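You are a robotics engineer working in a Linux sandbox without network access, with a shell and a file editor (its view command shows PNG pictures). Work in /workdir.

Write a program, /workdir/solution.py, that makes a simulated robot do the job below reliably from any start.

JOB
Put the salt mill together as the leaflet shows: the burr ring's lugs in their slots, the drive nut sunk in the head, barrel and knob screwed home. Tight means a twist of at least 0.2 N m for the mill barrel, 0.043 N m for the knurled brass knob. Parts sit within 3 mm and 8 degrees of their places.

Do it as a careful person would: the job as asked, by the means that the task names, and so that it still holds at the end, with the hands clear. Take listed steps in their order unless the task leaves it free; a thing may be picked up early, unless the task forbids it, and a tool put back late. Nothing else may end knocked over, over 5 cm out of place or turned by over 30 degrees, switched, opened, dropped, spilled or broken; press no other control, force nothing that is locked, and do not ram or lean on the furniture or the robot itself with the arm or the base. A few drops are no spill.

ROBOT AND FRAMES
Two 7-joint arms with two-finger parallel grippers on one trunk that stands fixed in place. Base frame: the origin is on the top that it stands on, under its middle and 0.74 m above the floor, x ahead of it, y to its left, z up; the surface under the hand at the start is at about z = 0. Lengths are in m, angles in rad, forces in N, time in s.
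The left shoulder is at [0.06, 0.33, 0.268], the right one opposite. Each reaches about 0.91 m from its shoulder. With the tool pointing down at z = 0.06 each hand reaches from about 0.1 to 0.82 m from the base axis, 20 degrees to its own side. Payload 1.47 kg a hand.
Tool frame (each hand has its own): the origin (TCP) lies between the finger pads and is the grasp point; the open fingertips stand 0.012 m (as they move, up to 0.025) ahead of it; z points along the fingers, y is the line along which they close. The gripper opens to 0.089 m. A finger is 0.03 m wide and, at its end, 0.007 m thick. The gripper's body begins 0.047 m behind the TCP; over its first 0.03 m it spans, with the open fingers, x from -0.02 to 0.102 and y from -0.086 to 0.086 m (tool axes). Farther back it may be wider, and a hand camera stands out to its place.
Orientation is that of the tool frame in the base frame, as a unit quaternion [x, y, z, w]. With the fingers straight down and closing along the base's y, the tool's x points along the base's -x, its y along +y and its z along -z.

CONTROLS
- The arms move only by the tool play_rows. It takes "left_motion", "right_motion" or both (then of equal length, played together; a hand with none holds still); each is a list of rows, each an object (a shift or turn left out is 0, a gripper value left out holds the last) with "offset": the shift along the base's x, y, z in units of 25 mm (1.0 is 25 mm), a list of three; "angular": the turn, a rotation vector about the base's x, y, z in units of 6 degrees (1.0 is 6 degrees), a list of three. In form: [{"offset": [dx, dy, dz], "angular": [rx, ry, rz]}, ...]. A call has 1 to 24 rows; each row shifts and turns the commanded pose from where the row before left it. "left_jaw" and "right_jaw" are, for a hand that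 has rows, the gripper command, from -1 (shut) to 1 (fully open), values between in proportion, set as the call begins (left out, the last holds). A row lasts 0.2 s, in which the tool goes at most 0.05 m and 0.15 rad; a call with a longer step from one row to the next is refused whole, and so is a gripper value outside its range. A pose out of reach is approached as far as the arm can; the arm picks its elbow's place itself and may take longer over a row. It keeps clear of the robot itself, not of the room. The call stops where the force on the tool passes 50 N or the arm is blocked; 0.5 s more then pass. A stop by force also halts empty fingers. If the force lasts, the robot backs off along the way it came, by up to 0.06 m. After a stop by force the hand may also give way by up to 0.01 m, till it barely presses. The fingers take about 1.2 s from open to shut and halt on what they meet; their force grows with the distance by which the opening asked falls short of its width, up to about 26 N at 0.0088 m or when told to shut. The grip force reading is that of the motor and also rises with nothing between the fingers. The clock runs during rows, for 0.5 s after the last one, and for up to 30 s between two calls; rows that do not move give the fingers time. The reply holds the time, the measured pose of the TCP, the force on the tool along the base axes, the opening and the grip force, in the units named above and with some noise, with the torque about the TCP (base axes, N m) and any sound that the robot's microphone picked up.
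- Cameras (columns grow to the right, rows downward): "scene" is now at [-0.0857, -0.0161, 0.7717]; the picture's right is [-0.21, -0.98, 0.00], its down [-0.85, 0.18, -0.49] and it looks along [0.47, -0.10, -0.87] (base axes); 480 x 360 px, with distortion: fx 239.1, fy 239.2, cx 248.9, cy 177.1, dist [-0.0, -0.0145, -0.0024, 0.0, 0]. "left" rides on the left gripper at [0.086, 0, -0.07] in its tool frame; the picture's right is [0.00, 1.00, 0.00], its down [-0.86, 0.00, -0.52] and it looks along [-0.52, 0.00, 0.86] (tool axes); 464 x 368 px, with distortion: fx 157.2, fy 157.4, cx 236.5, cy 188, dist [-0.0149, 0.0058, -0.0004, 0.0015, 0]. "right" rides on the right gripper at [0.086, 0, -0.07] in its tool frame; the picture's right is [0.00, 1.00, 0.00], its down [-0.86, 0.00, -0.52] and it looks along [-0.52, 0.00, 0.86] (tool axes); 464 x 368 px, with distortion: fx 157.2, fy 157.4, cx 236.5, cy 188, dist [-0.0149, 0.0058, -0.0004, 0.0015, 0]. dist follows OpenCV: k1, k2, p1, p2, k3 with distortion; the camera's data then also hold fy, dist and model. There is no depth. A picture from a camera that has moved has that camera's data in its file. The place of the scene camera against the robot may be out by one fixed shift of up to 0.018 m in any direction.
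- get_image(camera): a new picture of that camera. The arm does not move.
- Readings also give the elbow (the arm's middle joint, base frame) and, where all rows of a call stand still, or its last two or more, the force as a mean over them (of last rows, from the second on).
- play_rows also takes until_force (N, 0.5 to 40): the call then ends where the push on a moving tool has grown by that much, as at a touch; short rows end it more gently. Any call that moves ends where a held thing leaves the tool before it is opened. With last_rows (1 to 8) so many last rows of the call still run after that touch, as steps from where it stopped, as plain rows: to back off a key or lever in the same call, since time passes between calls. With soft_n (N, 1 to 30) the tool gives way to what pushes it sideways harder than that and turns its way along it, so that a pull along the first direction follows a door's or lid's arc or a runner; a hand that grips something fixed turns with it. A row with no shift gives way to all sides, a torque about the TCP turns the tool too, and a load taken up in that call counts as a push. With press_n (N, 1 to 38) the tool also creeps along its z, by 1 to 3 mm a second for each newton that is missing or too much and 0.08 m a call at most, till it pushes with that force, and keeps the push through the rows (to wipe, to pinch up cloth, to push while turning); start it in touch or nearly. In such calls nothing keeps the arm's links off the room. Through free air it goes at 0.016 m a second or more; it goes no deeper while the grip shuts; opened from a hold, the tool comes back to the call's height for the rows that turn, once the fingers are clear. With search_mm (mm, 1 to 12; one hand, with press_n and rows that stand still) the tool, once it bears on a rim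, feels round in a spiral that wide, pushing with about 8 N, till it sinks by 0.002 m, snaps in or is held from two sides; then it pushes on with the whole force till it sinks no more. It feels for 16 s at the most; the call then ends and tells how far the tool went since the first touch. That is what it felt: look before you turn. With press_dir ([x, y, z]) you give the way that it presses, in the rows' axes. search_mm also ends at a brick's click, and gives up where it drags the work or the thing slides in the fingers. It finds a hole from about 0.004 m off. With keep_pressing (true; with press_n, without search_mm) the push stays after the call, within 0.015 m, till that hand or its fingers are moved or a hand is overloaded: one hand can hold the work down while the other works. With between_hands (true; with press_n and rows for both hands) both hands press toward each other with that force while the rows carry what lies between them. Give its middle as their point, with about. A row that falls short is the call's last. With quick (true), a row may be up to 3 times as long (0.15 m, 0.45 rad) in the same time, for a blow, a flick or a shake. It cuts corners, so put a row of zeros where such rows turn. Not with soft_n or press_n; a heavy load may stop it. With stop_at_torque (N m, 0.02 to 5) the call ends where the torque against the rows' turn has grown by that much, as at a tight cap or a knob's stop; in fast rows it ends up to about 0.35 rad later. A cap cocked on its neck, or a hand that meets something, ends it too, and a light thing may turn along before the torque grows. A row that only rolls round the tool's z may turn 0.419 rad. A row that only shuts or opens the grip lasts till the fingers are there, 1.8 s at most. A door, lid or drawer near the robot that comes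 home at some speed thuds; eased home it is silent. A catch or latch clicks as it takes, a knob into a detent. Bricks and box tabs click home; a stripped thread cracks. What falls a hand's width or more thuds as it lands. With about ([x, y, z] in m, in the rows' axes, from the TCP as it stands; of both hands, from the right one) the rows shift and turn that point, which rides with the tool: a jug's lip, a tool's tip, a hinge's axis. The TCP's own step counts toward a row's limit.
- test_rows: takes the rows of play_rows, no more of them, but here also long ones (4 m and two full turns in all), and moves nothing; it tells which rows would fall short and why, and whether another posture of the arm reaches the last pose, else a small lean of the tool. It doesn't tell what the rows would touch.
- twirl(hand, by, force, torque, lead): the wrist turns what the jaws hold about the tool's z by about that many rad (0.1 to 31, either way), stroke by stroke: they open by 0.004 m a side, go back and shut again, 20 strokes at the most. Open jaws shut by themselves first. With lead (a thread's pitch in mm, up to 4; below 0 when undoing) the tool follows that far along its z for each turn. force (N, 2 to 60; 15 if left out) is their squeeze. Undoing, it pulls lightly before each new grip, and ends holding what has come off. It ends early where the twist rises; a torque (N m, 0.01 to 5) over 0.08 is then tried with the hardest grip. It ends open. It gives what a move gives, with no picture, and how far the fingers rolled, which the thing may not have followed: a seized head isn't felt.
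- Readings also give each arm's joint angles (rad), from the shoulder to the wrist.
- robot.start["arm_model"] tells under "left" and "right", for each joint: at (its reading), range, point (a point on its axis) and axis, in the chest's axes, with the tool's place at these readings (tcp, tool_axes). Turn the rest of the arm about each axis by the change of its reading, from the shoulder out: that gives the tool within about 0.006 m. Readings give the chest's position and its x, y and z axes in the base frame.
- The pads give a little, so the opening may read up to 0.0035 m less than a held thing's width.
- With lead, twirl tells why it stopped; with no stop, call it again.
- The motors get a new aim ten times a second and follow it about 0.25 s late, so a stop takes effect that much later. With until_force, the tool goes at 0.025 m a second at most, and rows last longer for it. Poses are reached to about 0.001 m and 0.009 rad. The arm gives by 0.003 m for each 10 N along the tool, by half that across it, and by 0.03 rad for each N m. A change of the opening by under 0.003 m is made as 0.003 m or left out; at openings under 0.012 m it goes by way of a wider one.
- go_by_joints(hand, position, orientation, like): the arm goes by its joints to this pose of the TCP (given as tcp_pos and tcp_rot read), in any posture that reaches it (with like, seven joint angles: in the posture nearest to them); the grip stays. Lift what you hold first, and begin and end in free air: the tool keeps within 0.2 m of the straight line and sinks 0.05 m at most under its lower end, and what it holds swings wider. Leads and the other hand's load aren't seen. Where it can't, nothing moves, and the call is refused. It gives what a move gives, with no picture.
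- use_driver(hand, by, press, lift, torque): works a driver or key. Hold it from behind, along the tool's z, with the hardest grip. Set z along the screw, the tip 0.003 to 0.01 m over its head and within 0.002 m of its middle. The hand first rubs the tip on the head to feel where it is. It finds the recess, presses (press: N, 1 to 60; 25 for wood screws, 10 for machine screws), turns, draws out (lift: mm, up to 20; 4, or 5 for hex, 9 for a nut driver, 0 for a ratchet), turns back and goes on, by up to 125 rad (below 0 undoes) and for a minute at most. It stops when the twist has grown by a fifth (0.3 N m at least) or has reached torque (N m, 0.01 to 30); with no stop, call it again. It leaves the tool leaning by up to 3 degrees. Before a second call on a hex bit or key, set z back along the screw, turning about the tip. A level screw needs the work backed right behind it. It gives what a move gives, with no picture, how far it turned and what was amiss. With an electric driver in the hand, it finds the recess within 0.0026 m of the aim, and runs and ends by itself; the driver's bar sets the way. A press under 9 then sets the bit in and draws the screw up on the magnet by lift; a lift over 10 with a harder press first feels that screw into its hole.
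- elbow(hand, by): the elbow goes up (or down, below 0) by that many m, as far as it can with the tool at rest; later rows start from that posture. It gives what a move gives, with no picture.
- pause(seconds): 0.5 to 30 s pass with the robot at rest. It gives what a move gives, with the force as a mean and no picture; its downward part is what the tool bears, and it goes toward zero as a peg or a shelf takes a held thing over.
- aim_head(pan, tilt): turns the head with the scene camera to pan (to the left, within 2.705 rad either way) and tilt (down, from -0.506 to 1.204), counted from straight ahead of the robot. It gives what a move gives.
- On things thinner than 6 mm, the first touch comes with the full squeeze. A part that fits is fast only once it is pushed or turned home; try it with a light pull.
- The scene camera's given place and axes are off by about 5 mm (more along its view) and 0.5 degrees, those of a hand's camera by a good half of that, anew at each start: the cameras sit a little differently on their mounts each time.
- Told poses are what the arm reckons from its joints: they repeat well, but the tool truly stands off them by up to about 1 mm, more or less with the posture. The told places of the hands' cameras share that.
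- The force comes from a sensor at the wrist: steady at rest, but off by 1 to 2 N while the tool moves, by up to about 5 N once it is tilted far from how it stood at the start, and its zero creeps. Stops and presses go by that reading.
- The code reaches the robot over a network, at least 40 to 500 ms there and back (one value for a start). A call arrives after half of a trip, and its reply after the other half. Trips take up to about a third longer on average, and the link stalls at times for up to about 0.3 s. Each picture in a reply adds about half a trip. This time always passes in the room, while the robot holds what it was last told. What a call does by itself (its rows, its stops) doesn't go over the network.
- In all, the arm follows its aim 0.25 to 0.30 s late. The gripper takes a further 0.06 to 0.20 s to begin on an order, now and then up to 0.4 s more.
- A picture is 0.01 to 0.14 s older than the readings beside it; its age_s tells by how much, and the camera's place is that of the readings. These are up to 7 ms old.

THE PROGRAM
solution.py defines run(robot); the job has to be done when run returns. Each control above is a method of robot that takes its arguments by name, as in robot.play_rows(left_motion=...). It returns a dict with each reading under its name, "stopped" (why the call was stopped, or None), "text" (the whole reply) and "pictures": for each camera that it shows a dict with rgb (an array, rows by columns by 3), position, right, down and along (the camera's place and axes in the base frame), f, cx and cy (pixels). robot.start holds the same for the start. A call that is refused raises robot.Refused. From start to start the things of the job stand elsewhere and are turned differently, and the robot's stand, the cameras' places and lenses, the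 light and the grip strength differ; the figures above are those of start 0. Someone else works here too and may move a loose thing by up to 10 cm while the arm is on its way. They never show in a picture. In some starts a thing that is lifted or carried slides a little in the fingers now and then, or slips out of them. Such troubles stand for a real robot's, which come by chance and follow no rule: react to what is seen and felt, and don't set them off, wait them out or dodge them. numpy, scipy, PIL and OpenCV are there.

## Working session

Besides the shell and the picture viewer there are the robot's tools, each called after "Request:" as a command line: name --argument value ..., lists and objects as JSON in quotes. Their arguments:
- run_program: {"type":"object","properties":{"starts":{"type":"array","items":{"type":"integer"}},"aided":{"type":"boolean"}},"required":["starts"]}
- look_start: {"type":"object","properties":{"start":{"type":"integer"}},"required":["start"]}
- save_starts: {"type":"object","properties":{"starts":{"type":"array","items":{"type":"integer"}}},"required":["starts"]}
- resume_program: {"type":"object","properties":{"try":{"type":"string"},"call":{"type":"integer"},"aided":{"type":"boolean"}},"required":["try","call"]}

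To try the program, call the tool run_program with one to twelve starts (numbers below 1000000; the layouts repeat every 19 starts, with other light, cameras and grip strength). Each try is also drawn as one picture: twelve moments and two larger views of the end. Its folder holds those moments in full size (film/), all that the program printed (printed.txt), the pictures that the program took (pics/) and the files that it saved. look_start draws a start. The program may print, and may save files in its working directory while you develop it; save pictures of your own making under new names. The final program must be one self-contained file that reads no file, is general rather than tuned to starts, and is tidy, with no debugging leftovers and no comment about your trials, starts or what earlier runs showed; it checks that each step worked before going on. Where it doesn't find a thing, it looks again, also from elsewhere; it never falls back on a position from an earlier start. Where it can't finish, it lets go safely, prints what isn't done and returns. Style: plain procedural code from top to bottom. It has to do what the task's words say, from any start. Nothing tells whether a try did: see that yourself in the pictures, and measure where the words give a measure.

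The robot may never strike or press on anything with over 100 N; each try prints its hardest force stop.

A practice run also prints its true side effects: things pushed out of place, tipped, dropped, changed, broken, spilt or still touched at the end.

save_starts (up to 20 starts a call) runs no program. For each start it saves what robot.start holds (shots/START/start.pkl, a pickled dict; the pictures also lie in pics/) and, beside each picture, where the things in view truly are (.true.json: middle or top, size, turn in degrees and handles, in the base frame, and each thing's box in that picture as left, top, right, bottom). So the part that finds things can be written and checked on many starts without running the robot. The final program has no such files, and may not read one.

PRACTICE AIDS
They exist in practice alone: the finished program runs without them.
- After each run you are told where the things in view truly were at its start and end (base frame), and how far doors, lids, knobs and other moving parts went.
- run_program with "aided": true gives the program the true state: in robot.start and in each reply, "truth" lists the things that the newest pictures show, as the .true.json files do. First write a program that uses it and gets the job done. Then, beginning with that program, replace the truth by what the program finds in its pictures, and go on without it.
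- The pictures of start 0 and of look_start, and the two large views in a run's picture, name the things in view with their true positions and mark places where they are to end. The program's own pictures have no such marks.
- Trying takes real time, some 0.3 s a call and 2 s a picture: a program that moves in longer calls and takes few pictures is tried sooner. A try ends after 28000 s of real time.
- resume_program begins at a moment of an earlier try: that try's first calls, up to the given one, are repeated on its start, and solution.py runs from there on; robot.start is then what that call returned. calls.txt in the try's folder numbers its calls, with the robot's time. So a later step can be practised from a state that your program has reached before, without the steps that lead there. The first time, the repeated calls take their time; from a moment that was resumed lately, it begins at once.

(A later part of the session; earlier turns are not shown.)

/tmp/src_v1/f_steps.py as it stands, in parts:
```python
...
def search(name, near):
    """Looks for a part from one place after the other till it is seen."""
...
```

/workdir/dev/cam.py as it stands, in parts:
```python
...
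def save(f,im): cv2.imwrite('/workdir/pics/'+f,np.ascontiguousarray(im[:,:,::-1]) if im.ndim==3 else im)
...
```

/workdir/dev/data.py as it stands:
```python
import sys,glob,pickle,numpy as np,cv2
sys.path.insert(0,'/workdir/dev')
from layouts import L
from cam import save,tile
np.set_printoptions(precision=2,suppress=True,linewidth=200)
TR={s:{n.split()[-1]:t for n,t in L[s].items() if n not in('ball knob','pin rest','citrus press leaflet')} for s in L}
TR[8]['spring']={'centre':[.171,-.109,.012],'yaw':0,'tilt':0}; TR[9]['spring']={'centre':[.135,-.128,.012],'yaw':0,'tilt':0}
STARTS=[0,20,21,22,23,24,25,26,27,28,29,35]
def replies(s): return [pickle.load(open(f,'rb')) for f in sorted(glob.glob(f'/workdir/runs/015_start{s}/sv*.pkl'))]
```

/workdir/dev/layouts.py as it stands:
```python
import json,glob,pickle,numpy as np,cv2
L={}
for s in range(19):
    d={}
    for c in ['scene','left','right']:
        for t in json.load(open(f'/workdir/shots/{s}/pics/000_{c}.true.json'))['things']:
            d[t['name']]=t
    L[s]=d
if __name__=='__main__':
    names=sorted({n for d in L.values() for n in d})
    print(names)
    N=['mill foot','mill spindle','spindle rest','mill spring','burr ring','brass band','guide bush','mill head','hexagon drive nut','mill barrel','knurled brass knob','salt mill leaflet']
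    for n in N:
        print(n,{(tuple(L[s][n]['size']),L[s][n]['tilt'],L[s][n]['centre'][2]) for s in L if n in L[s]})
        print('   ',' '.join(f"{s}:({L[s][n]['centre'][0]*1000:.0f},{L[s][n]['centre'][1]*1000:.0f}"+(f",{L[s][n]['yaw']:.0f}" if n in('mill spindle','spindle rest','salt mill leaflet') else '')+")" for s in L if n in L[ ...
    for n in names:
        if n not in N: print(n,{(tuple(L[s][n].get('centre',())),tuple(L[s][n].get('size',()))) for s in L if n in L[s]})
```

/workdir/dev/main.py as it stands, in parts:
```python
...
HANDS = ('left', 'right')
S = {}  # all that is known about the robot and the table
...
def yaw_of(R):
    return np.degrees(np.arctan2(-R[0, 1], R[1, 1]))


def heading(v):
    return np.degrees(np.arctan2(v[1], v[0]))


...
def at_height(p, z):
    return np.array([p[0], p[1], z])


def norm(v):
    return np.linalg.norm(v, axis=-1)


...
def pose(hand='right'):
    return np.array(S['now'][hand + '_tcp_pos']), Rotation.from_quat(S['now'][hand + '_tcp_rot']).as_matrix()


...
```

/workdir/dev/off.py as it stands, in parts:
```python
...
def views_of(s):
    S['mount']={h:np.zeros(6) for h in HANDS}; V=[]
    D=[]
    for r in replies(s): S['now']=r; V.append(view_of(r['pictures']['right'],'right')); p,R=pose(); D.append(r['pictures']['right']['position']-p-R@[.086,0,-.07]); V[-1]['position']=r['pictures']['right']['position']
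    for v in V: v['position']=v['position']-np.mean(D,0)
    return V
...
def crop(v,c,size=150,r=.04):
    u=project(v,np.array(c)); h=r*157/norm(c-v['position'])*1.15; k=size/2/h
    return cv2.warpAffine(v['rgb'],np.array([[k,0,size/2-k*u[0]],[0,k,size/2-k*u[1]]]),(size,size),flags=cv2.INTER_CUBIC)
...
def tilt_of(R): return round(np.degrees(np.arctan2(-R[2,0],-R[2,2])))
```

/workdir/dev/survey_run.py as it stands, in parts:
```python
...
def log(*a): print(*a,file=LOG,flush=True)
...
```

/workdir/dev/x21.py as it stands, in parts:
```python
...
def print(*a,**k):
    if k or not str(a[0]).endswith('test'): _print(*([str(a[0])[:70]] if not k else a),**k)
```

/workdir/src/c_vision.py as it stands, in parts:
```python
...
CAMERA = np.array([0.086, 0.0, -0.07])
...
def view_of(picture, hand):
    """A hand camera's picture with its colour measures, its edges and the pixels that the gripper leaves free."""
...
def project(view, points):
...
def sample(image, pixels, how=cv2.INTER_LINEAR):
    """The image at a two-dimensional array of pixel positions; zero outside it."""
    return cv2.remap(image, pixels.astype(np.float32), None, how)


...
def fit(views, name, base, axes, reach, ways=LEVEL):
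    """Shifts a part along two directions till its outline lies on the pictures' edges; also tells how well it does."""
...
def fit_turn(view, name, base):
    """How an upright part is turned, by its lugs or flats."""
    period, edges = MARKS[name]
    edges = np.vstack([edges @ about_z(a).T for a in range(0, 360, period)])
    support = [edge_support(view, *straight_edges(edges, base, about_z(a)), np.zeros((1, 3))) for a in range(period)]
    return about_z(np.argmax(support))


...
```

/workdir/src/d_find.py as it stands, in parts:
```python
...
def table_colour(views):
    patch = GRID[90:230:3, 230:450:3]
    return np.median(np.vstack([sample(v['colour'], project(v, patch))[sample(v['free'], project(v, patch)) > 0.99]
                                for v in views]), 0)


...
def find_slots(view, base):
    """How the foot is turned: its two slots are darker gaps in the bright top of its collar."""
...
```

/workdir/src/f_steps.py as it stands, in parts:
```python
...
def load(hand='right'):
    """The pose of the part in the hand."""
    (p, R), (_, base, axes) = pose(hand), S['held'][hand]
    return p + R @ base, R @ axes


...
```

View /workdir/runs/022_start80/film.png

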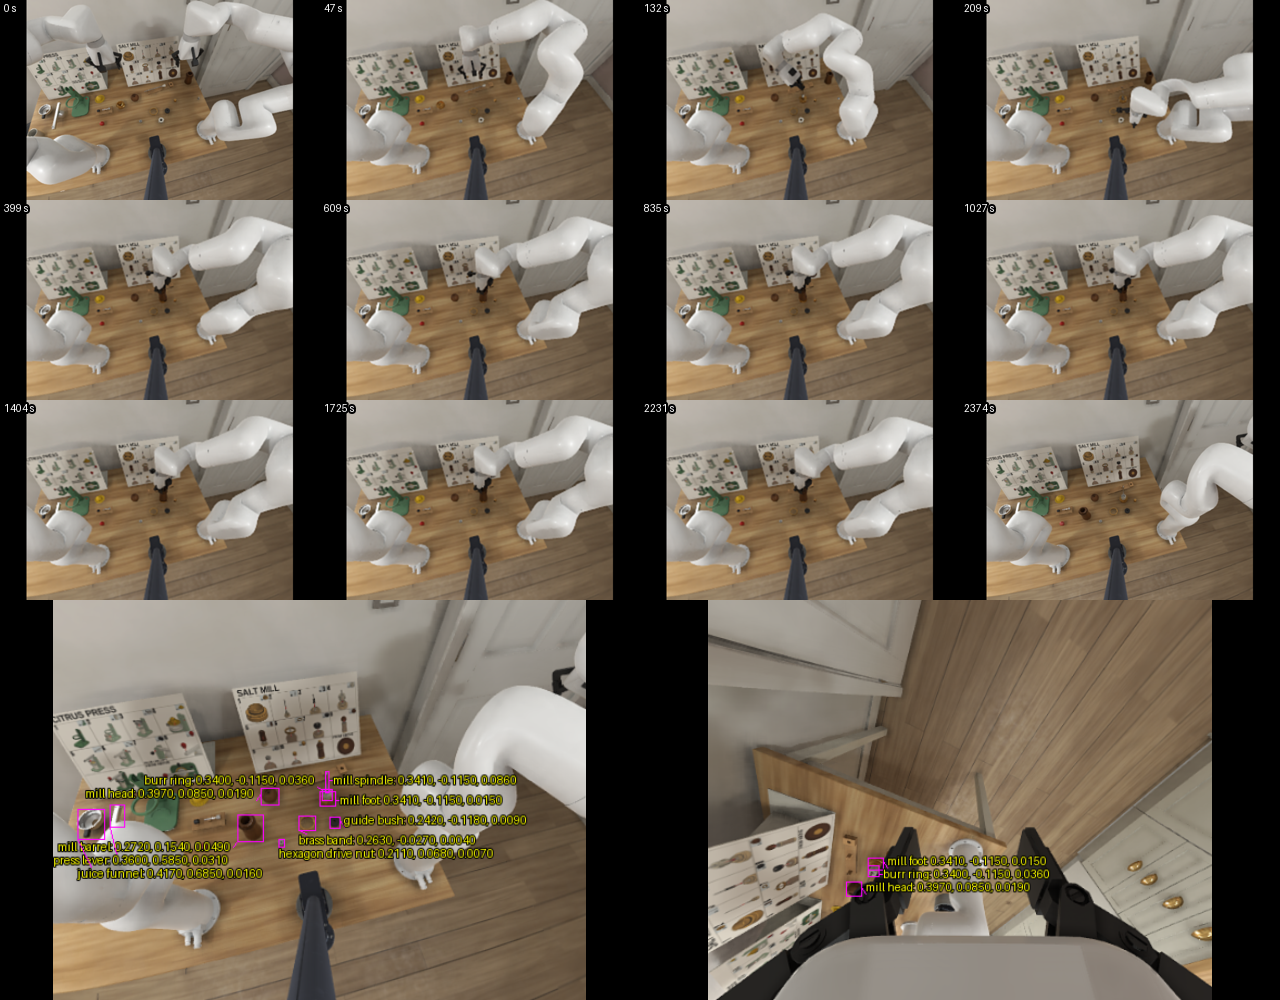

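```bash
cd /workdir; cat > dev/t10.py <<'EOF'
exec(open('/workdir/dev/off.py').read())
import json
from PIL import Image
def pv(run,k,width=.05):
    j=json.load(open(f'/workdir/runs/{run}/pics/{k}_right.json')); j['rgb']=np.array(Image.open(f'/workdir/runs/{run}/pics/{k}_right.png').convert('RGB'))
    for q in('position','right','down','along'): j[q]=np.array(j[q])
    A=np.c_[j['right'],j['down'],j['along']]; Ct=np.array([[0,1,0],[-.857,0,-.515],[-.515,0,.857]]).T
    R=Rotation.from_matrix(A@Ct.T); S['mount']={h:np.zeros(6) for h in HANDS}
    S['now']={'right_tcp_pos':j['position']-R.as_matrix()@CAMERA,'right_tcp_rot':R.as_quat(),'right_width':width}
    return view_of(j,'right')
def ids(run): return sorted([f.split('/')[-1].split('_')[0] for f in glob.glob(f'/workdir/runs/{run}/pics/*_right.png')],key=int)[1:]
EOF
cat > /tmp/a.py <<'EOF'
exec(open('/workdir/dev/t10.py').read())
run='022_start80'; I=ids(run)
S['wood']=table_colour([pv(run,k,.089) for k in I[:12]])
ims=[]
for k in ['063','072','096','139','193','203','213','220','229','243','256','266']:
    v=pv(run,k); e=v['position']; print(k,e,yaw_of(pose()[1]),tilt_of(pose()[1]))
    c=at_height(e,.03) if tilt_of(pose()[1])<10 else (np.array([.341,-.115,.03]) if k in('243','256','193') else pose()[0]+pose()[1][:,2]*.06)
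    im=crop(v,c,300,.04); cv2.putText(im,k,(5,20),0,.6,(255,255,0),2); ims.append(im)
Image.fromarray(np.vstack([np.hstack(ims[i:i+4]) for i in (0,4,8)])).save('/workdir/pics/v.png')
EOF
python /tmp/a.py; python - <<'EOF'
import sys; sys.path.insert(0,'/workdir/dev')
from data import *
for n in('foot','ring'): print(TR[80%19][n])
EOF
```

```text
063 [0.36 0.19 0.16] -120.03122727849885 0
072 [0.41 0.26 0.13] -120.03619610715819 0
096 [ 0.34 -0.11  0.16] -141.7602399805956 0
139 [ 0.43 -0.02  0.13] -135.14560192674526 52
193 [ 0.44 -0.05  0.22] -150.09266595124706 38
203 [ 0.44 -0.05  0.11] -150.0797396275422 38
213 [ 0.34 -0.11  0.2 ] -141.90660512951936 0
220 [ 0.18 -0.06  0.16] -114.79089815543001 0
229 [0.26 0.03 0.09] -131.9345340382713 38
243 [ 0.28 -0.01  0.23] -59.83342190720827 38
256 [0.29 0.   0.11] -67.99419688119079 38
266 [ 0.34 -0.11  0.2 ] -141.794238663964 0
{'name': 'mill foot', 'centre': [0.362, 0.189, 0.015], 'size': [0.058, 0.058, 0.03], 'yaw': -166.0, 'tilt': 0, 'foot_top_z': [0.0, 0.03], 'box': [402, 96, 445, 128]}
{'name': 'burr ring', 'centre': [0.183, -0.063, 0.014], 'size': [0.041, 0.032, 0.028], 'yaw': -73.0, 'tilt': 0, 'foot_top_z': [0.0, 0.028]}
```

View /workdir/pics/v.png

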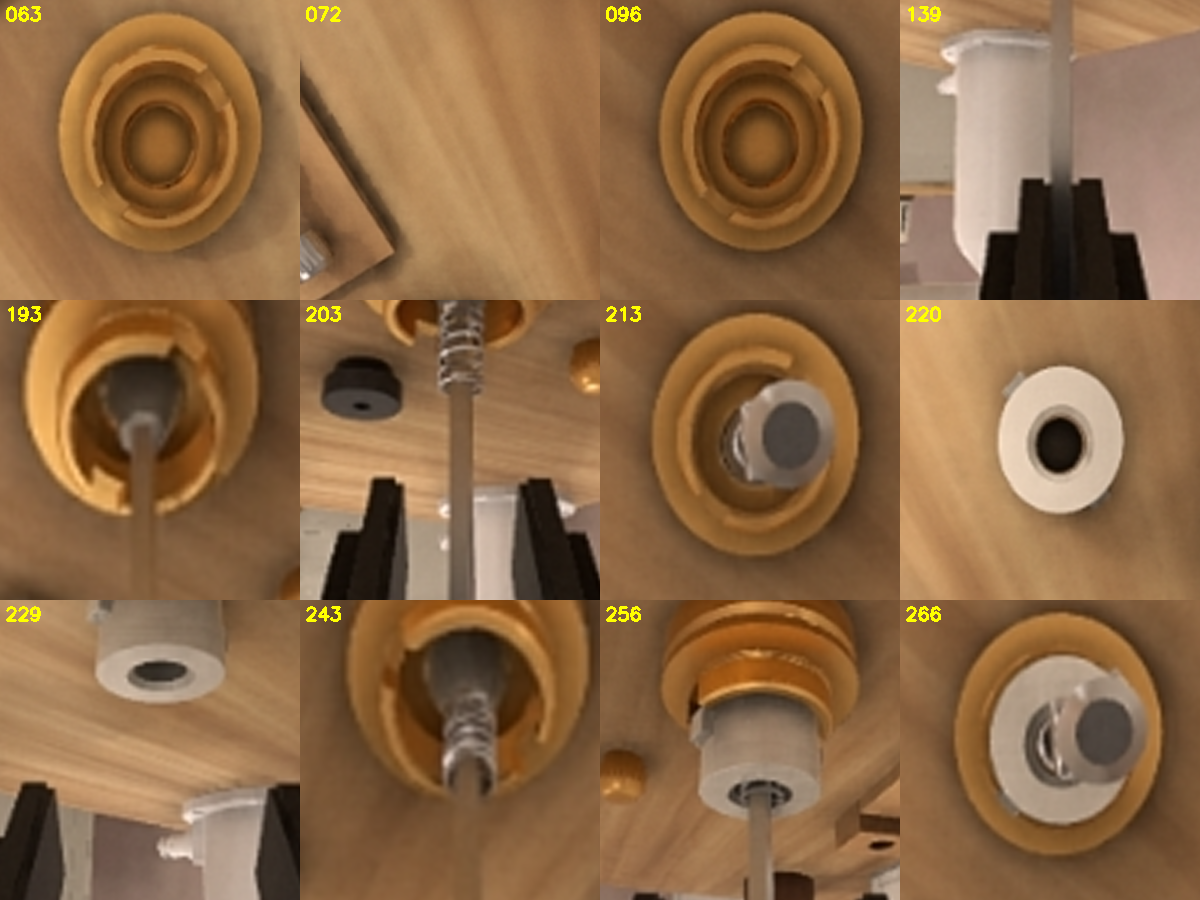

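```bash
cd /workdir; cat > /tmp/a.py <<'EOF'
exec(open('/workdir/dev/t10.py').read())
run='022_start80'; I=ids(run)
S['wood']=table_colour([pv(run,k,.089) for k in I[:12]])
for k in I[12:45]:
    v=pv(run,k); e=v['position']
    if tilt_of(pose()[1])==0 and norm(e[:2]-[.341,-.115])<.01:
        b,s=fit([v],'foot',at_height(e,0),np.eye(3),.006); 
        r,t=fit([v],'ring',at_height(e,.022),np.eye(3),.006); 
        print(k,b*1000,s,'slots',heading(find_slots(v,b)[:,0]),'ring',r*1000,t,heading(fit_turn(v,'ring',r)[:,0]))
v=pv(run,'220'); r,t=fit([v],'ring',at_height(v['position'],0),np.eye(3),.006); print(r,t,heading(fit_turn(v,'ring',r)[:,0]))
ims=[]
for k in ['096','213','266']:
    v=pv(run,k); b,s=fit([v],'foot',at_height(v['position'],0),np.eye(3),.006)
    g=np.dstack(np.meshgrid(np.linspace(-.03,.03,400),np.linspace(.03,-.03,400),[.03 if k!='266' else .036]))+b
    ims.append(sample(v['rgb'],project(v,g),cv2.INTER_CUBIC))
v=pv(run,'256'); 
for dz in (0,.004,.008,.012): print(dz,fit([v],'ring',np.array([.341,-.115,.014+dz]),np.eye(3),.003))
ims2=[crop(pv(run,k),np.array([.341,-.115,.03]),400,.035) for k in('243','256','454')]
Image.fromarray(np.vstack([np.hstack(ims),np.hstack(ims2)])).save('/workdir/pics/v.png')
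EOF
python /tmp/a.py; grep -h -B3 -A6 "seat_ring" runs/021_start6[346]/log.txt | cut -c1-170 | head -70
```

```text
096 [ 341.  -111.1    0. ] 0.5361310158889735 slots 178.0 ring [ 340.6 -112.4   22. ] 0.4096575893052724 115.0
104 [ 341.3 -111.1    0. ] 0.5372153733056376 slots 178.0 ring [ 342.6 -111.2   22. ] 0.40030441055398097 139.0
156 [ 341.4 -111.6    0. ] 0.5053470171102392 slots 178.0 ring [ 343.4 -111.6   22. ] 0.3750292000553425 110.0
213 [ 341.1 -111.5    0. ] 0.5112769723198852 slots 177.0 ring [ 341.4 -112.5   22. ] 0.40886967197303714 143.0
266 [ 342.1 -111.9    0. ] 0.5282977848979812 slots 51.0 ring [ 342.5 -112.3   22. ] 0.45192232034177743 169.0
447 [ 342.3 -112.5    0. ] 0.5213453353848444 slots 65.0 ring [ 342.4 -112.5   22. ] 0.46745708705900035 163.0
664 [ 342.3 -113.2    0. ] 0.5167745722728362 slots 64.0 ring [ 342.3 -113.5   22. ] 0.4977679371121606 164.0
[ 0.19 -0.06  0.  ] 0.7653324271113763 107.0
0 (array([ 0.34, -0.12,  0.01]), np.float64(0.35701015549959375))
0.004 (array([ 0.34, -0.11,  0.02]), np.float64(0.3713694827554199))
0.008 (array([ 0.34, -0.11,  0.02]), np.float64(0.3118221849000409))
0.012 (array([ 0.34, -0.11,  0.03]), np.float64(0.1900769018460814))
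  627 t759 r thread_on/feel_down/move_by [188.2 -49.8 130.4] y-180 t38 F 0.2 -0.2 -0.3 Mz -0.05 w32.8 q3 0.0 q7 0.5 up72.4 off(2 -1 0 -0)
  628 t765 r thread_on/feel_down/move_by [188.6 -50.3  81.6] y-180 t38 F 0.1 -0.2 -0.2 Mz -0.06 w32.8 q3 0.1 q7 0.5 up23.6 off(2 -1 0 -0)
  629 t767 r thread_on/feel_down/move_by [188.3 -49.5  74.9] y180 t38 F -0.5 0.6 -0.2 Mz -0.02 w32.8 q3 0.1 q7 0.5 up16.9 off(3 -0 0 -0) TOUCH
  630 t768 r seat_ring/move_by [188.1 -49.3  74.4] y-180 t38 F -1.4 0.8 1.8 Mz -0.02 w32.8 q3 0.1 q7 0.5 up16.4 off(2 -1 1 -0)
  631 t769 r seat_ring/twist [188.8 -50.9  73.4] y172 t38 F 0.0 0.3 -0.7 Mz -0.03 w32.8 q3 0.0 q7 0.5 up15.4 off(2 -1 0 -0)
  632 t771 r seat_ring/feel_down/move_by [188.7 -50.6  67.6] y172 t38 F 0.2 -0.5 0.8 Mz -0.03 w32.8 q3 0.1 q7 0.5 up9.6 off(2 -1 0 -0) TOUCH
  633 t772 r seat_ring/move_by [188.7 -50.5  67.5] y172 t38 F -0.5 -0.9 3.8 Mz -0.04 w32.8 q3 0.1 q7 0.5 up9.5 off(2 -1 0 -0)
  634 t775 r seat_ring/twist [188.8 -48.5  67.6] y-172 t38 F -0.8 -0.4 4.2 Mz -0.09 w32.8 q3 0.1 q7 0.4 up9.6 off(2 -1 0 -0)
  635 t776 r seat_ring/feel_down/move_by [188.8 -48.5  67.6] y-172 t38 F 0.0 0.2 1.1 Mz -0.05 w32.8 q3 0.1 q7 0.4 up9.6 off(2 -1 0 -0) TOUCH
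  636 t777 r seat_ring/move_by [188.8 -48.4  67.6] y-172 t38 F -0.7 -0.8 3.8 Mz -0.05 w32.8 q3 0.1 q7 0.4 up9.6 off(2 -0 0 -0)
  637 t780 r seat_ring/twist [188.7 -51.5  67.6] y164 t38 F -0.2 1.1 3.1 Mz 0.03 w32.8 q3 0.1 q7 0.5 up9.6 off(2 -1 0 -0)
  638 t782 r seat_ring/feel_down/move_by [188.6 -51.6  67.6] y164 t38 F 0.2 0.0 0.6 Mz -0.01 w32.8 q3 0.1 q7 0.5 up9.6 off(2 -1 0 -0) TOUCH
  639 t783 r seat_ring/move_by [188.7 -51.6  67.6] y164 t38 F -0.4 -0.6 3.5 Mz -0.01 w32.8 q3 0.1 q7 0.5 up9.6 off(2 -1 0 -0)
  640 t787 r seat_ring/twist [188.9 -47.3  67.6] y-164 t38 F -1.1 -0.9 4.6 Mz -0.07 w32.8 q3 0.1 q7 0.4 up9.6 off(2 -0 0 -0)
  641 t788 r seat_ring/feel_down/move_by [188.9 -47.3  67.6] y-164 t38 F -0.2 -0.1 1.1 Mz -0.05 w32.8 q3 0.1 q7 0.4 up9.6 off(2 -0 0 -0) TOUCH
  642 t789 r seat_ring/move_by [188.9 -47.2  67.6] y-164 t38 F -0.6 -0.8 4.0 Mz -0.04 w32.8 q3 0.1 q7 0.4 up9.6 off(2 -0 0 -0)
  643 t795 r seat_ring/twist [188.3 -53.3  67.4] y152 t38 F -0.6 0.3 3.9 Mz 0.01 w32.8 q3 0.1 q7 0.6 up9.4 off(2 -1 0 -0)
  644 t796 r seat_ring/feel_down/move_by [188.2 -53.5  67.4] y152 t38 F 0.0 -0.3 0.9 Mz -0.03 w32.8 q3 0.1 q7 0.6 up9.4 off(2 -1 1 -0) TOUCH
  645 t797 r seat_ring/move_by [188.3 -53.4  67.4] y152 t38 F -0.6 -0.7 3.5 Mz -0.03 w32.8 q3 0.1 q7 0.6 up9.4 off(2 -1 0 -0)
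  646 t802 r seat_ring/twist [189.1 -46.8  67.7] y-162 t38 F -1.4 -1.9 7.5 Mz -0.09 w32.8 q3 0.1 q7 0.4 up9.7 off(2 -0 1 -0)
  647 t804 r seat_ring/twist [189.2 -45.2  67.6] y-152 t38 F -0.5 -1.4 6.8 Mz -0.06 w32.8 q3 0.2 q7 0.3 up9.6 off(2 -0 0 1)
  648 t806 r seat_ring/feel_down/move_by [189.2 -45.3  67.6] y-152 t38 F 0.2 -0.4 1.1 Mz -0.05 w32.8 q3 0.2 q7 0.3 up9.6 off(2 -0 0 1) TOUCH
TROUBLE ['spring'] the ring's lugs do not find their slots
  653 t811 r put_down/approach/travel [188.  -45.7 260.3] y-152 t38 F 0.3 0.0 -0.3 Mz -0.04 w32.8 q3 0.2 q7 0.4 up202.3 off(2 0 0 1)
  654 t813 r travel/swing/swing [202.7 108.5 259.6] y-105 t38 F -0.1 -0.3 -0.1 Mz -0.03 w32.8 q3 0.0 q7 -0.0 up201.6 off(1 0 1 1)
  656 t815 r put_down/approach/travel [202.3 108.1  84.3] y-105 t38 F -0.3 0.1 0.6 Mz 0.01 w32.8 q3 0.1 q7 -0.0 up26.3 off(2 1 1 1)
  658 t820 r free_hands/put_down [202.5 108.4  46.3] y-105 t38 F 0.0 -0.2 1.3 Mz -0.04 w32.8 q3 0.0 q7 -0.0 up-11.7 off(2 0 1 -0) TOUCH
  659 t821 r put_down/let_go/set_jaws [202.5 108.4  46.3] y-105 t38 F 0.0 0.2 0.6 Mz -0.02 w46.7 q3 0.0 q7 -0.0  
--
  606 t820 r thread_on/feel_down/move_by [ 432.3 -125.9  130. ] y-30 t38 F 1.0 0.4 -0.8 Mz -0.08 w32.4 q3 0.0 q7 -1.1 up69.3 off(2 -0 1 2)
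  607 t825 r thread_on/feel_down/move_by [ 432.4 -126.2   81.1] y-30 t38 F 0.9 0.5 -0.8 Mz -0.08 w32.4 q3 0.0 q7 -0.9 up20.4 off(2 -1 1 2)
  608 t827 r thread_on/feel_down/move_by [ 432.5 -126.6   76.4] y-30 t38 F 1.1 0.6 -0.7 Mz -0.09 w32.4 q3 0.0 q7 -0.9 up15.7 off(1 0 1 2) TOUCH
  609 t828 r seat_ring/move_by [ 432.5 -126.3   75.6] y-30 t38 F 2.8 -0.2 -0.2 Mz -0.06 w32.4 q3 0.0 q7 -0.9 up14.9 off(2 -1 1 2)
  610 t830 r seat_ring/twist [ 432.6 -125.    75.4] y-38 t38 F 1.5 0.1 -0.7 Mz -0.09 w32.4 q3 0.1 q7 -0.8 up14.7 off(2 -1 2 2)
  611 t832 r seat_ring/feel_down/move_by [ 432.6 -125.1   71.2] y-38 t38 F 1.2 0.4 0.3 Mz -0.08 w32.4 q3 0.0 q7 -0.8 up10.5 off(2 -1 2 2) TOUCH
  612 t833 r seat_ring/move_by [ 432.6 -125.    71.1] y-38 t38 F 0.5 0.0 2.5 Mz -0.1 w32.4 q3 0.0 q7 -0.8 up10.4 off(2 -1 2 2)
  613 t835 r seat_ring/twist [ 431.5 -126.6   70.5] y-22 t38 F -0.1 0.0 2.5 Mz -0.09 w32.4 q3 0.0 q7 -0.9 up9.8 off(2 -0 1 -0)
  614 t837 r seat_ring/feel_down/move_by [ 431.2 -126.8   70.6] y-22 t38 F 0.3 0.6 0.5 Mz -0.08 w32.4 q3 0.0 q7 -0.9 up9.9 off(1 -1 1 -0) TOUCH
  615 t838 r seat_ring/move_by [ 431.5 -126.6   70.5] y-22 t38 F -0.2 -0.2 2.4 Mz -0.07 w32.4 q3 0.0 q7 -0.9 up9.8 off(2 -0 1 -0)
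  616 t841 r seat_ring/twist [ 433.3 -123.6   70.4] y-46 t38 F 0.8 -0.7 3.6 Mz -0.07 w32.4 q3 0.1 q7 -0.8 up9.7 off(1 -0 1 -0)
  617 t842 r seat_ring/feel_down/move_by [ 433.1 -123.7   70.4] y-46 t38 F 1.1 -0.3 1.2 Mz -0.1 w32.4 q3 0.1 q7 -0.8 up9.7 off(1 -0 1 -0) TOUCH
  618 t843 r seat_ring/move_by [ 433.2 -123.7   70.4] y-46 t38 F 0.6 -0.4 2.8 Mz -0.12 w32.4 q3 0.1 q7 -0.8 up9.7 off(1 -0 1 -0)
  619 t848 r seat_ring/twist [ 431.  -128.    70.4] y-14 t38 F 1.1 1.3 2.1 Mz -0.05 w32.4 q3 0.0 q7 -0.9 up9.7 off(2 -0 1 -0)
  620 t849 r seat_ring/feel_down/move_by [ 430.6 -128.3   70.4] y-14 t38 F 0.4 0.0 0.6 Mz -0.04 w32.4 q3 0.0 q7 -0.9 up9.7 off(1 -1 1 -0) TOUCH
  621 t850 r seat_ring/move_by [ 431.  -128.1   70.3] y-14 t38 F 0.2 -0.2 2.5 Mz -0.06 w32.4 q3 0.0 q7 -0.9 up9.6 off(2 0 1 -0)
  622 t855 r seat_ring/twist [ 434.3 -122.7   70.4] y-58 t38 F 0.7 -1.2 3.9 Mz -0.09 w32.4 q3 0.1 q7 -0.7 up9.7 off(1 -0 2 -0)
  623 t857 r seat_ring/feel_down/move_by [ 434.3 -122.8   70.4] y-58 t38 F 1.6 -0.4 1.2 Mz -0.11 w32.4 q3 0.1 q7 -0.7 up9.7 off(1 -0 2 -0) TOUCH
  624 t858 r seat_ring/move_by [ 434.3 -122.7   70.4] y-58 t38 F 0.6 -0.6 3.0 Mz -0.1 w32.4 q3 0.1 q7 -0.7 up9.7 off(1 0 1 -0)
  625 t864 r seat_ring/twist [ 430.9 -127.4   70.4] y-12 t38 F 2.0 1.0 3.6 Mz -0.07 w32.4 q3 0.0 q7 -0.9 up9.7 off(2 -1 1 -0)
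  626 t865 r seat_ring/twist [ 431.  -129.2   70.5] y-2 t38 F 1.2 0.6 4.6 Mz -0.02 w32.4 q3 -0.0 q7 -0.8 up9.8 off(2 -1 1 -0)
  627 t867 r seat_ring/feel_down/move_by [ 430.7 -129.3   70.5] y-2 t38 F 0.2 -0.1 0.7 Mz -0.04 w32.4 q3 -0.0 q7 -0.8 up9.8 off(2 -0 1 -0) TOUCH
TROUBLE ['spring'] the ring's lugs do not find their slots
  632 t872 r put_down/approach/travel [ 430.8 -129.2  260. ] y-2 t38 F 1.2 0.0 -1.2 Mz -0.01 w32.4 q3 -0.1 q7 -1.9 up199.3 off(2 -1 1 -0)
  633 t876 r travel/swing/swing [ 307.8 -204.3  259.4] y150 t38 F 0.2 -1.3 1.4 Mz -0.1 w32.4 q3 -0.0 q7 0.6 up198.7 off(2 -0 1 -0)
  635 t878 r put_down/approach/travel [ 307.9 -204.9   86. ] y150 t38 F -0.2 -1.2 1.8 Mz -0.12 w32.4 q3 0.0 q7 0.4 up25.3 off(1 1 2 -0)
  637 t883 r free_hands/put_down [ 307.7 -204.3   48.6] y150 t38 F -0.1 -1.5 2.7 Mz -0.1 w32.4 q3 0.0 q7 0.4 up-12.1 off(1 0 1 -0) TOUCH
  638 t884 r put_down/let_go/set_jaws [ 307.6 -204.3   48.5] y150 t38 F 0.1 -1.2 2.1 Mz -0.1 w46.8 q3 0.0 q7 0.4  
--
  725 t980 r thread_on/feel_down/move_by [ 432.4 -136.8  130.4] y45 t38 F -0.1 -0.4 -0.5 Mz 0.01 w32.4 q3 -1.1 q7 1.7 up72.0 off(0 -1 -0 1)
  726 t985 r thread_on/feel_down/move_by [ 433.  -136.6   81.9] y45 t38 F 0.0 -0.2 -0.6 Mz 0.01 w32.4 q3 -1.6 q7 1.8 up23.5 off(1 -0 -0 1)
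  727 t988 r thread_on/feel_down/move_by [ 433.5 -136.4   66.5] y45 t38 F 0.3 -0.5 0.2 Mz 0.04 w32.4 q3 -1.7 q7 1.8 up8.1 off(-0 0 0 1) TOUCH
  728 t989 r seat_ring/move_by [ 433.7 -137.1   66.3] y45 t38 F 0.4 -0.3 2.2 Mz 0.04 w32.4 q3 -1.7 q7 1.8 up7.9 off(0 -0 -0 1)
  729 t991 r seat_ring/twist [ 432.2 -135.9   66.5] y37 t38 F 0.4 -0.3 3.8 Mz 0.06 w32.4 q3 -1.7 q7 1.9 up8.1 off(1 -0 -0 1)
  730 t992 r seat_ring/feel_down/move_by [ 432.  -136.1   66.5] y37 t38 F 0.2 -0.1 1.2 Mz 0.04 w32.4 q3 -1.7 q7 1.9 up8.1 off(0 -0 -0 1) TOUCH
  731 t993 r seat_ring/move_by [ 432.1 -136.    66.5] y37 t38 F 0.1 -0.5 2.8 Mz 0.05 w32.4 q3 -1.7 q7 1.9 up8.1 off(0 -0 -0 1)
  732 t996 r seat_ring/twist [ 433.6 -137.6   64.9] y53 t38 F -0.1 -1.0 0.1 Mz -0.02 w32.4 q3 -1.7 q7 1.7 up6.5 off(1 -0 0 1)
  733 t998 r seat_ring/feel_down/move_by [ 433.8 -137.5   59.3] y53 t38 F 0.1 -0.5 1.0 Mz 0.0 w32.4 q3 -1.7 q7 1.7 up0.9 off(0 -0 -0 1) TOUCH
  734 t999 r let_go/set_jaws [ 433.7 -137.5   59.2] y53 t38 F 0.0 -0.3 0.4 Mz 0.02 w46.0 q3 -1.7 q7 1.7  
  735 t1001 r let_go/move_by [ 433.7 -138.1   99. ] y53 t38 F -0.3 -0.5 0.4 Mz 0.0 w46.0 q3 -1.4 q7 1.7  
SEATED ring [-0.8   0.61  0.7 ] 0.43 (439,-131 y-96 t0 z14)
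```

View /workdir/pics/v.png

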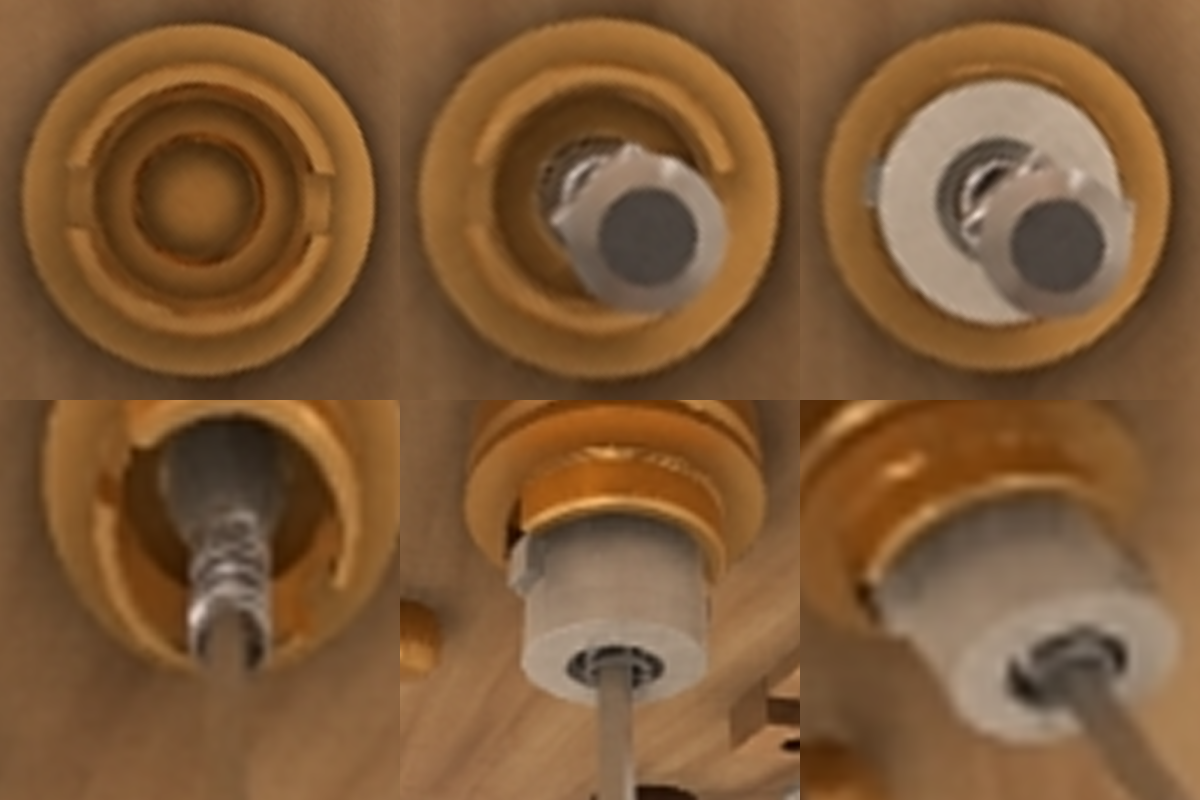

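```bash
cd /workdir; python - <<'EOF'
import glob,re
for f in sorted(glob.glob('runs/019_*/log.txt')+glob.glob('runs/020_*/log.txt')+glob.glob('runs/021_*/log.txt')):
    L=open(f).read().split('\n'); mill=''
    for i,l in enumerate(L):
        if l.startswith('MILL'): mill=l
        if l.startswith('OVER ring'):
            out=[]; 
            for m in L[i+1:i+200]:
                if m.startswith(('SEATED','TROUBLE')): out.append(m[:75]); break
                if 'TOUCH' in m and 'feel_down' in m:
                    g=re.search(r' y(-?\d+) .*up(-?[\d.]+)',m); out.append('%s:%s'%g.groups() if g else '?')
            print(f[5:16],'foot',re.search(r'true \(\S+ y(\S+)',mill).group(1),mill.split()[-1],'ring',re.search(r'true \(\S+ (y\S+ t\S+)',l).group(1),' '.join(out[:12]+out[12:][-1:]))
EOF
```

```text
019_start10 foot -14 14 ring y13 t0 -45:8.0 -53:8.1 -37:7.8 -61:8.0 -29:7.9 -73:0.7 SEATED ring [ 0.38  0.12 -0.3 ] 0.36 (420,71 y-14 t0 z14)
019_start12 foot 74 102 ring y104 t2 -165:13.8 -173:8.1 -157:8.1 179:8.1 -149:8.2 167:7.7 -137:8.3 TROUBLE ['spring'] the ring's lugs do not find their slots
019_start12 foot 108 34 ring y-146 t2 -45:8.0 -53:7.5 -37:7.5 -61:7.6 -29:7.5 -73:7.5 -17:7.5 TROUBLE ['spring'] the ring's lugs do not find their slots
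019_start12 foot 110 83 ring y83 t2 -165:7.9 -173:7.8 -157:7.9 179:7.7 -149:7.6 167:7.8 -137:-0.0 SEATED ring [ 0.68 -0.73  0.  ] 0.43 (401,21 y110 t0 z14)
019_start13 foot -150 33 ring y34 t0 -105:7.1 -113:1.2 SEATED ring [ 0.39 -0.17  0.3 ] 0.36 (251,-119 y27 t0 z14)
019_start16 foot 60 60 ring y61 t1 -45:0.0 SEATED ring [ 0.71  0.71 -0.  ] 0.34 (270,-19 y61 t0 z14)
019_start17 foot -174 6 ring y6 t0 -165:0.8 SEATED ring [ 0.03 -0.1  -0.4 ] 0.44 (352,68 y7 t0 z14)
019_start18 foot 135 135 ring y134 t0 -150:-0.4 SEATED ring [ 0.38 -0.65 -0.3 ] 0.34 (271,-20 y134 t0 z14)
019_start2/ foot -126 54 ring y-126 t1 -15:-0.1 SEATED ring [0.13 0.48 0.7 ] 0.41 (373,-38 y-127 t0 z14)
019_start3/ foot -135 45 ring y49 t1 -120:7.3 -128:0.8 SEATED ring [ 0.28 -0.21 -0.3 ] 0.37 (330,-40 y43 t0 z14)
019_start7/ foot -90 25 ring y25 t0 -0:8.2 -8:8.0 8:8.0 -16:8.1 16:8.0 -28:7.9 28:8.1 TROUBLE ['spring'] the ring's lugs do not find their slots
019_start7/ foot -90 60 ring y-120 t0 -105:7.7 -113:7.9 -97:8.1 -121:7.9 -89:8.0 -133:7.8 -77:0.5 SEATED ring [-0.63 -0.15  0.6 ] 0.37 (439,-131 y-92 t0 z14)
020_start42 foot -124 55 ring y-160 t168 -15:24.8 -15:25.4 -15:23.6 -15:24.8 -15:25.8 -15:26.1 -15:24.2 -15:23.5 -15:22.2 -15:23.7 -15:24.2 -15:26.0 TROUBLE ['spring'] the ring sticks 22 mm above its seat
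020_start43 foot -134 0 ring y3 t0 -165:49.1 -165:48.9 -165:49.0 -165:49.1 -165:49.1 -165:49.3 -165:48.9 -165:49.1 -165:49.4 -165:49.0 -165:49.3 -165:49.2 TROUBLE ['spring'] the ring sticks 49 mm above its seat
020_start43 foot -134 47 ring y46 t1 135:1.0 SEATED ring [0.3 0.3 0.3] 0.47 (201,-42 y46 t0 z14)
020_start46 foot 37 37 ring y37 t1 -30:-0.0 SEATED ring [ 0.88  1.51 -0.7 ] 0.37 (390,-40 y36 t0 z14)
020_start53 foot -24 157 ring y-22 t0 -180:0.5 SEATED ring [ 0.  -0.1  0.3] 0.38 (230,-30 y-22 t0 z14)
021_start57 foot -83 97 ring y-82 t3 -45:15.3 -53:14.4 -37:8.6 -61:7.7 -29:0.8 SEATED ring [0.81 1.47 0.3 ] 0.41 (301,-170 y-65 t0 z14)
021_start59 foot -126 54 ring y-125 t0 -120:0.7 SEATED ring [-0.37  0.21 -0.3 ] 0.39 (374,-38 y-124 t0 z14)
021_start60 foot -178 2 ring y2 t3 -165:1.6 SEATED ring [ 0.3  -1.11  0.3 ] 0.41 (319,-18 y2 t0 z14)
021_start63 foot -120 177 ring y177 t0 180:16.9 172:9.6 -172:9.6 164:9.6 -164:9.6 152:9.4 -152:9.6 TROUBLE ['spring'] the ring's lugs do not find their slots
021_start63 foot -122 58 ring y-122 t0 -135:1.4 SEATED ring [-0.12  0.12  0.  ] 0.42 (182,-49 y-122 t0 z14)
021_start64 foot -99 1 ring y-180 t0 -30:15.7 -38:10.5 -22:9.9 -46:9.7 -14:9.7 -58:9.7 -2:9.8 TROUBLE ['spring'] the ring's lugs do not find their slots
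021_start64 foot -98 81 ring y-104 t1 45:8.1 37:8.1 53:0.9 SEATED ring [-0.8   0.61  0.7 ] 0.43 (439,-131 y-96 t0 z14)
021_start65 foot 34 34 ring y33 t3 -30:12.9 -38:7.8 -22:0.3 SEATED ring [ 0.37  0.93 -1.3 ] 0.33 (389,-39 y40 t0 z14)
021_start66 foot -30 150 ring y150 t4 -90:17.9 -98:17.9 -82:17.7 -106:17.9 -74:17.5 -118:17.2 -62:11.7 TROUBLE ['spring'] the ring's lugs do not find their slots
021_start66 foot -27 152 ring y151 t3 -90:13.9 -98:8.2 -82:0.7 SEATED ring [-0.67 -0.1  -1.  ] 0.35 (188,-37 y158 t0 z14)
021_start68 foot -95 85 ring y88 t0 -150:0.2 SEATED ring [ 0.41 -0.71 -0.  ] 0.40 (373,15 y88 t0 z14)
```

```bash
cd /workdir; python - <<'EOF'
import glob,re,collections
seat=collections.defaultdict(list); fin=collections.defaultdict(list)
for f in sorted(glob.glob('runs/019_*/log.txt')+glob.glob('runs/020_*/log.txt')+glob.glob('runs/021_*/log.txt')):
    L=open(f).read().split('\n')
    for i,l in enumerate(L):
        if l.startswith('OVER'):
            n=l.split()[1]; out=[]; th=None; end=''
            for m in L[i+1:i+400]:
                if m.startswith(('SEATED','TROUBLE')): end=m; break
                if 'feel_down' in m:
                    g=re.search(r'up(-?[\d.]+)',m)
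                    if g and 'thread_on' in m: th=g.group(1)
                    if g and 'TOUCH' in m: out.append(g.group(1))
            if end.startswith('SEATED'):
                g=re.search(r'\[(.*)\] (\S+) .* z(\d+)',end)
                if g: seat[n].append('%.0f/%s'%(float(g.group(1).split()[2]),g.group(2)[1:])); fin[n].append(th+'@'+g.group(3))
            if n=='nut': print(f[5:16],' '.join(out[-14:]),end[:70])
for n in seat: print(n,'thread_on end:',*fin[n]); print('   seen',*seat[n])
EOF
cat runs/022_start71/printed.txt; wc -l runs/022_start*/calls.txt; for d in runs/022_start*; do tail -1 $d/calls.txt; done
```

```text
019_start10 10.8 5.0 5.2 4.8 4.4 -0.2 SEATED nut [-0.25 -0.04 -0.7 ] 0.45 (424,73 y-112 t0 z142)
019_start13 10.7 10.5 4.7 5.3 -0.0 SEATED nut [ 0.2   0.26 -0.7 ] 0.46 (251,-118 y172 t0 z142)
019_start16 10.4 10.8 5.2 5.2 4.8 -0.2 SEATED nut [-0.24 -0.05 -1.7 ] 0.43 (269,-17 y132 t0 z142)
019_start17 5.3 5.1 4.8 0.1 0.1 SEATED nut [-0.13 -0.3  -0.  ] 0.46 (354,67 y-113 t0 z142)
019_start18 5.2 0.2 SEATED nut [ 0.09 -0.49 -0.  ] 0.54 (273,-21 y40 t0 z142)
019_start2/ 10.6 0.0 SEATED nut [ 0.03  0.32 -0.6 ] 0.46 (374,-38 y85 t0 z142)
019_start3/ 10.8 10.5 4.6 -0.2 -0.1 SEATED nut [-0.13 -0.21  0.  ] 0.47 (334,-40 y58 t0 z142)
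019_start7/ 11.1 4.3 4.2 4.9 -0.0 SEATED nut [ 0.95  0.81 -1.  ] 0.45 (440,-129 y160 t0 z142)
020_start43 5.1 0.3 SEATED nut [0.  0.  1.3] 0.63 (200,-41 y-140 t180 z142)
021_start57 10.9 4.0 0.3 SEATED nut [-0.38 -0.14 -0.  ] 0.44 (303,-169 y20 t0 z142)
021_start59 5.1 0.1 SEATED nut [-0.03 -0.35 -0.3 ] 0.46 (373,-37 y85 t0 z142)
021_start60 10.7 10.9 4.7 4.4 0.2 SEATED nut [0.2  0.38 0.3 ] 0.49 (319,-16 y-178 t0 z142)
021_start63 10.8 9.3 4.9 4.8 0.3 SEATED nut [ 0.09  0.15 -0.7 ] 0.49 (184,-48 y-122 t0 z142)
021_start64 11.0 5.4 4.4 3.9 0.2 SEATED nut [0.82 0.7  0.3 ] 0.48 (440,-130 y-79 t0 z142)
021_start65 10.9 10.3 11.1 10.9 5.6 5.5 4.9 0.3 SEATED nut [-0.01 -0.1  -0.3 ] 0.43 (391,-40 y-35 t0 z142)
021_start68 10.3 5.7 5.1 -0.0 -0.1 SEATED nut [ 0.17  0.31 -1.7 ] 0.46 (373,15 y1 t0 z142)
spindle thread_on end: -0.0@4 0.4@4 0.4@4 0.1@4 -0.4@4 -0.5@4 0.3@4 0.2@4 0.2@4 1.3@4 0.9@4 0.2@4 0.6@4 0.0@4 -0.4@4 0.6@4 -0.7@4 0.2@4 0.5@4 2.7@4 0.2@4 1.8@4
   seen 0/.49 0/.45 1/.50 1/.38 -1/.42 1/.44 1/.50 0/.50 0/.53 0/.49 -1/.47 2/.56 0/.50 0/.47 0/.48 1/.48 0/.55 0/.49 0/.54 2/.45 1/.44 -0/.43
spring thread_on end: -0.1@28 -4.1@28 -0.2@28 0.1@28 0.0@28 -0.3@28 -0.1@28 -4.3@28 -0.0@28 -0.2@28 -0.0@28 -3.9@28 0.2@28 0.0@28 -0.1@28 -0.3@28 0.3@28 -0.5@28 0.0@28 0.1@28 -4.6@28
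   seen -9/.37 -6/.39 -7/.33 -1/.38 -6/.37 -7/.34 0/.38 -6/.35 -6/.30 -8/.32 -6/.38 -8/.37 -0/.34 0/.40 -7/.34 -7/.32 -6/.34 -5/.33 -0/.33 -5/.29 -8/.38
ring thread_on end: 8.0@14 7.9@14 7.1@14 0.0@14 0.8@14 -0.4@14 -0.1@14 7.3@14 7.7@14 1.0@14 -0.0@14 0.5@14 15.3@14 0.7@14 1.6@14 1.4@14 8.1@14 12.9@14 13.9@14 0.2@14
   seen -0/.36 0/.43 0/.36 -0/.34 -0/.44 -0/.34 1/.41 -0/.37 1/.37 0/.47 -1/.37 0/.38 0/.41 -0/.39 0/.41 0/.42 1/.43 -1/.33 -1/.35 -0/.40
barrel thread_on end: 4.2@22 4.2@22 4.3@22 4.4@22 4.0@22 4.1@22 4.1@22 3.7@22 4.3@22 4.2@22 4.1@22 4.0@22 4.1@22 5.1@22 3.9@22 5.4@22 5.3@22
   seen 4/.46 4/.45 4/.43 5/.43 5/.47 1/.47 4/.50 4/.45 4/.46 5/.56 4/.51 3/.46 4/.45 4/.52 5/.47 4/.37 3/.37
band thread_on end: 0.3@103 0.2@103 -0.1@103 -0.0@103 0.5@103 0.3@103 0.1@103 0.2@103 0.1@103 0.4@103 -0.0@103 0.3@103 0.1@103 0.6@103 0.2@103 -0.1@103
   seen 1/.53 -1/.49 -0/.53 1/.41 0/.55 -1/.54 1/.52 0/.54 0/.58 1/.67 1/.55 0/.47 1/.57 1/.60 0/.45 -1/.48
bush thread_on end: 0.1@107 -0.2@107 0.1@107 0.1@107 0.2@107 0.3@107 0.0@107 -0.1@107 0.2@107 0.1@107 0.1@107 0.3@107 -0.2@107 0.2@107 0.0@107 -0.1@107
   seen -1/.42 1/.45 -0/.39 1/.39 0/.41 -1/.40 0/.42 -0/.40 1/.37 2/.53 -1/.44 -0/.43 0/.45 0/.46 -0/.38 -1/.39
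head thread_on end: 0.1@111 0.1@111 0.1@111 1.2@111 1.8@111 1.6@111 1.4@111 0.9@111 1.7@111 1.9@111 1.6@111 1.3@111 1.4@111 0.9@111 0.5@111 0.9@111 -0.0@111
   seen -0/.47 1/.46 -1/.45 1/.43 1/.45 -0/.47 1/.48 -0/.49 0/.44 1/.60 0/.51 0/.46 2/.48 -0/.54 0/.51 0/.37 -1/.39
nut thread_on end: 10.8@142 10.7@142 10.4@142 5.3@142 5.2@142 10.6@142 10.8@142 11.1@142 5.1@142 10.9@142 5.1@142 10.7@142 10.8@142 11.0@142 10.9@142 10.3@142
   seen -1/.45 -1/.46 -2/.43 -0/.46 -0/.54 -1/.46 0/.47 -1/.45 1/.63 -0/.44 -0/.46 0/.49 -1/.49 0/.48 -0/.43 -2/.46
knob thread_on end: 5.3@161 5.0@161 5.4@161 5.6@161 5.3@161 5.6@161 5.7@161 0.2@156 5.4@161 5.4@161 5.6@161 5.1@161 5.8@161 5.6@161 5.2@161
   seen 5/.42 9/.42 5/.47 4/.44 6/.41 6/.44 6/.37 2/.50 4/.48 5/.45 2/.45 4/.47 4/.41 4/.41 6/.40
nut: the nut does not sink into the head
The salt mill is assembled.
   699 runs/022_start69/calls.txt
   788 runs/022_start70/calls.txt
   833 runs/022_start71/calls.txt
   801 runs/022_start72/calls.txt
   719 runs/022_start73/calls.txt
   696 runs/022_start74/calls.txt
   786 runs/022_start75/calls.txt
   713 runs/022_start76/calls.txt
   708 runs/022_start77/calls.txt
   873 runs/022_start78/calls.txt
   924 runs/022_start79/calls.txt
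  2282 runs/022_start80/calls.txt
 10822 total
699 949.2 s go_by_joints
788 953.4 s go_by_joints
833 1388.3 s go_by_joints
801 1086.9 s go_by_joints
719 1009.2 s go_by_joints
696 1091.1 s go_by_joints
786 971.9 s go_by_joints
713 975.1 s go_by_joints
708 1098.1 s go_by_joints
873 1122.2 s go_by_joints
924 1233.5 s go_by_joints
2282 2374.3 s go_by_joints
```

```bash
cd /workdir; cat > /tmp/a.py <<'EOF'
exec(open('/workdir/dev/t10.py').read())
run='022_start71'; I=ids(run)
for k in I[12:]:
    v=pv(run,k); print(k,(pose()[0]*1000).round(),round(yaw_of(pose()[1])),tilt_of(pose()[1]),'eye',(v['position']*1000).round())
EOF
python /tmp/a.py | tail -24
```

```text
496 [123. -82.  97.] -104 0 eye [144.   2. 166.]
507 [145.   0.  65.] -120 0 eye [188.  75. 135.]
521 [390. 115. 207.] -120 0 eye [433. 190. 277.]
527 [391. 115. 176.] -120 0 eye [434. 190. 246.]
535 [340.  46. 208.] -126 0 eye [391. 116. 278.]
542 [322. -27.  74.] -130 0 eye [378.  39. 144.]
553 [377.  37.  73.] -55 0 eye [328. 108. 142.]
566 [392. 114. 214.] -120 0 eye [435. 189. 284.]
634 [340.  46. 208.] -127 0 eye [392. 114. 278.]
641 [ 270. -122.   75.] -135 0 eye [331. -61. 144.]
654 [331. -55.  74.] 90 0 eye [ 331. -141.  144.]
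664 [325. -61.  74.] -180 0 eye [411. -61. 144.]
674 [331. -67.  74.] -90 0 eye [331.  19. 144.]
685 [336. -61.  74.] 0 0 eye [250. -61. 144.]
696 [331. -61.  72.] -135 0 eye [393.   0. 142.]
709 [393. 115. 214.] -120 0 eye [436. 190. 284.]
725 [393. 115. 214.] 140 0 eye [460.  60. 283.]
735 [342.  46. 208.] -127 0 eye [394. 115. 277.]
745 [ 254. -218.   80.] -150 0 eye [ 329. -175.  150.]
756 [ 329. -176.   69.] -90 0 eye [329. -90. 138.]
770 [392. 114. 210.] -120 0 eye [435. 189. 280.]
780 [392. 114. 230.] 108 0 eye [419.  32. 300.]
790 [341.  45. 208.] -127 0 eye [392. 114. 278.]
815 [308. 103. 240.] -173 0 eye [393. 115. 310.]
```

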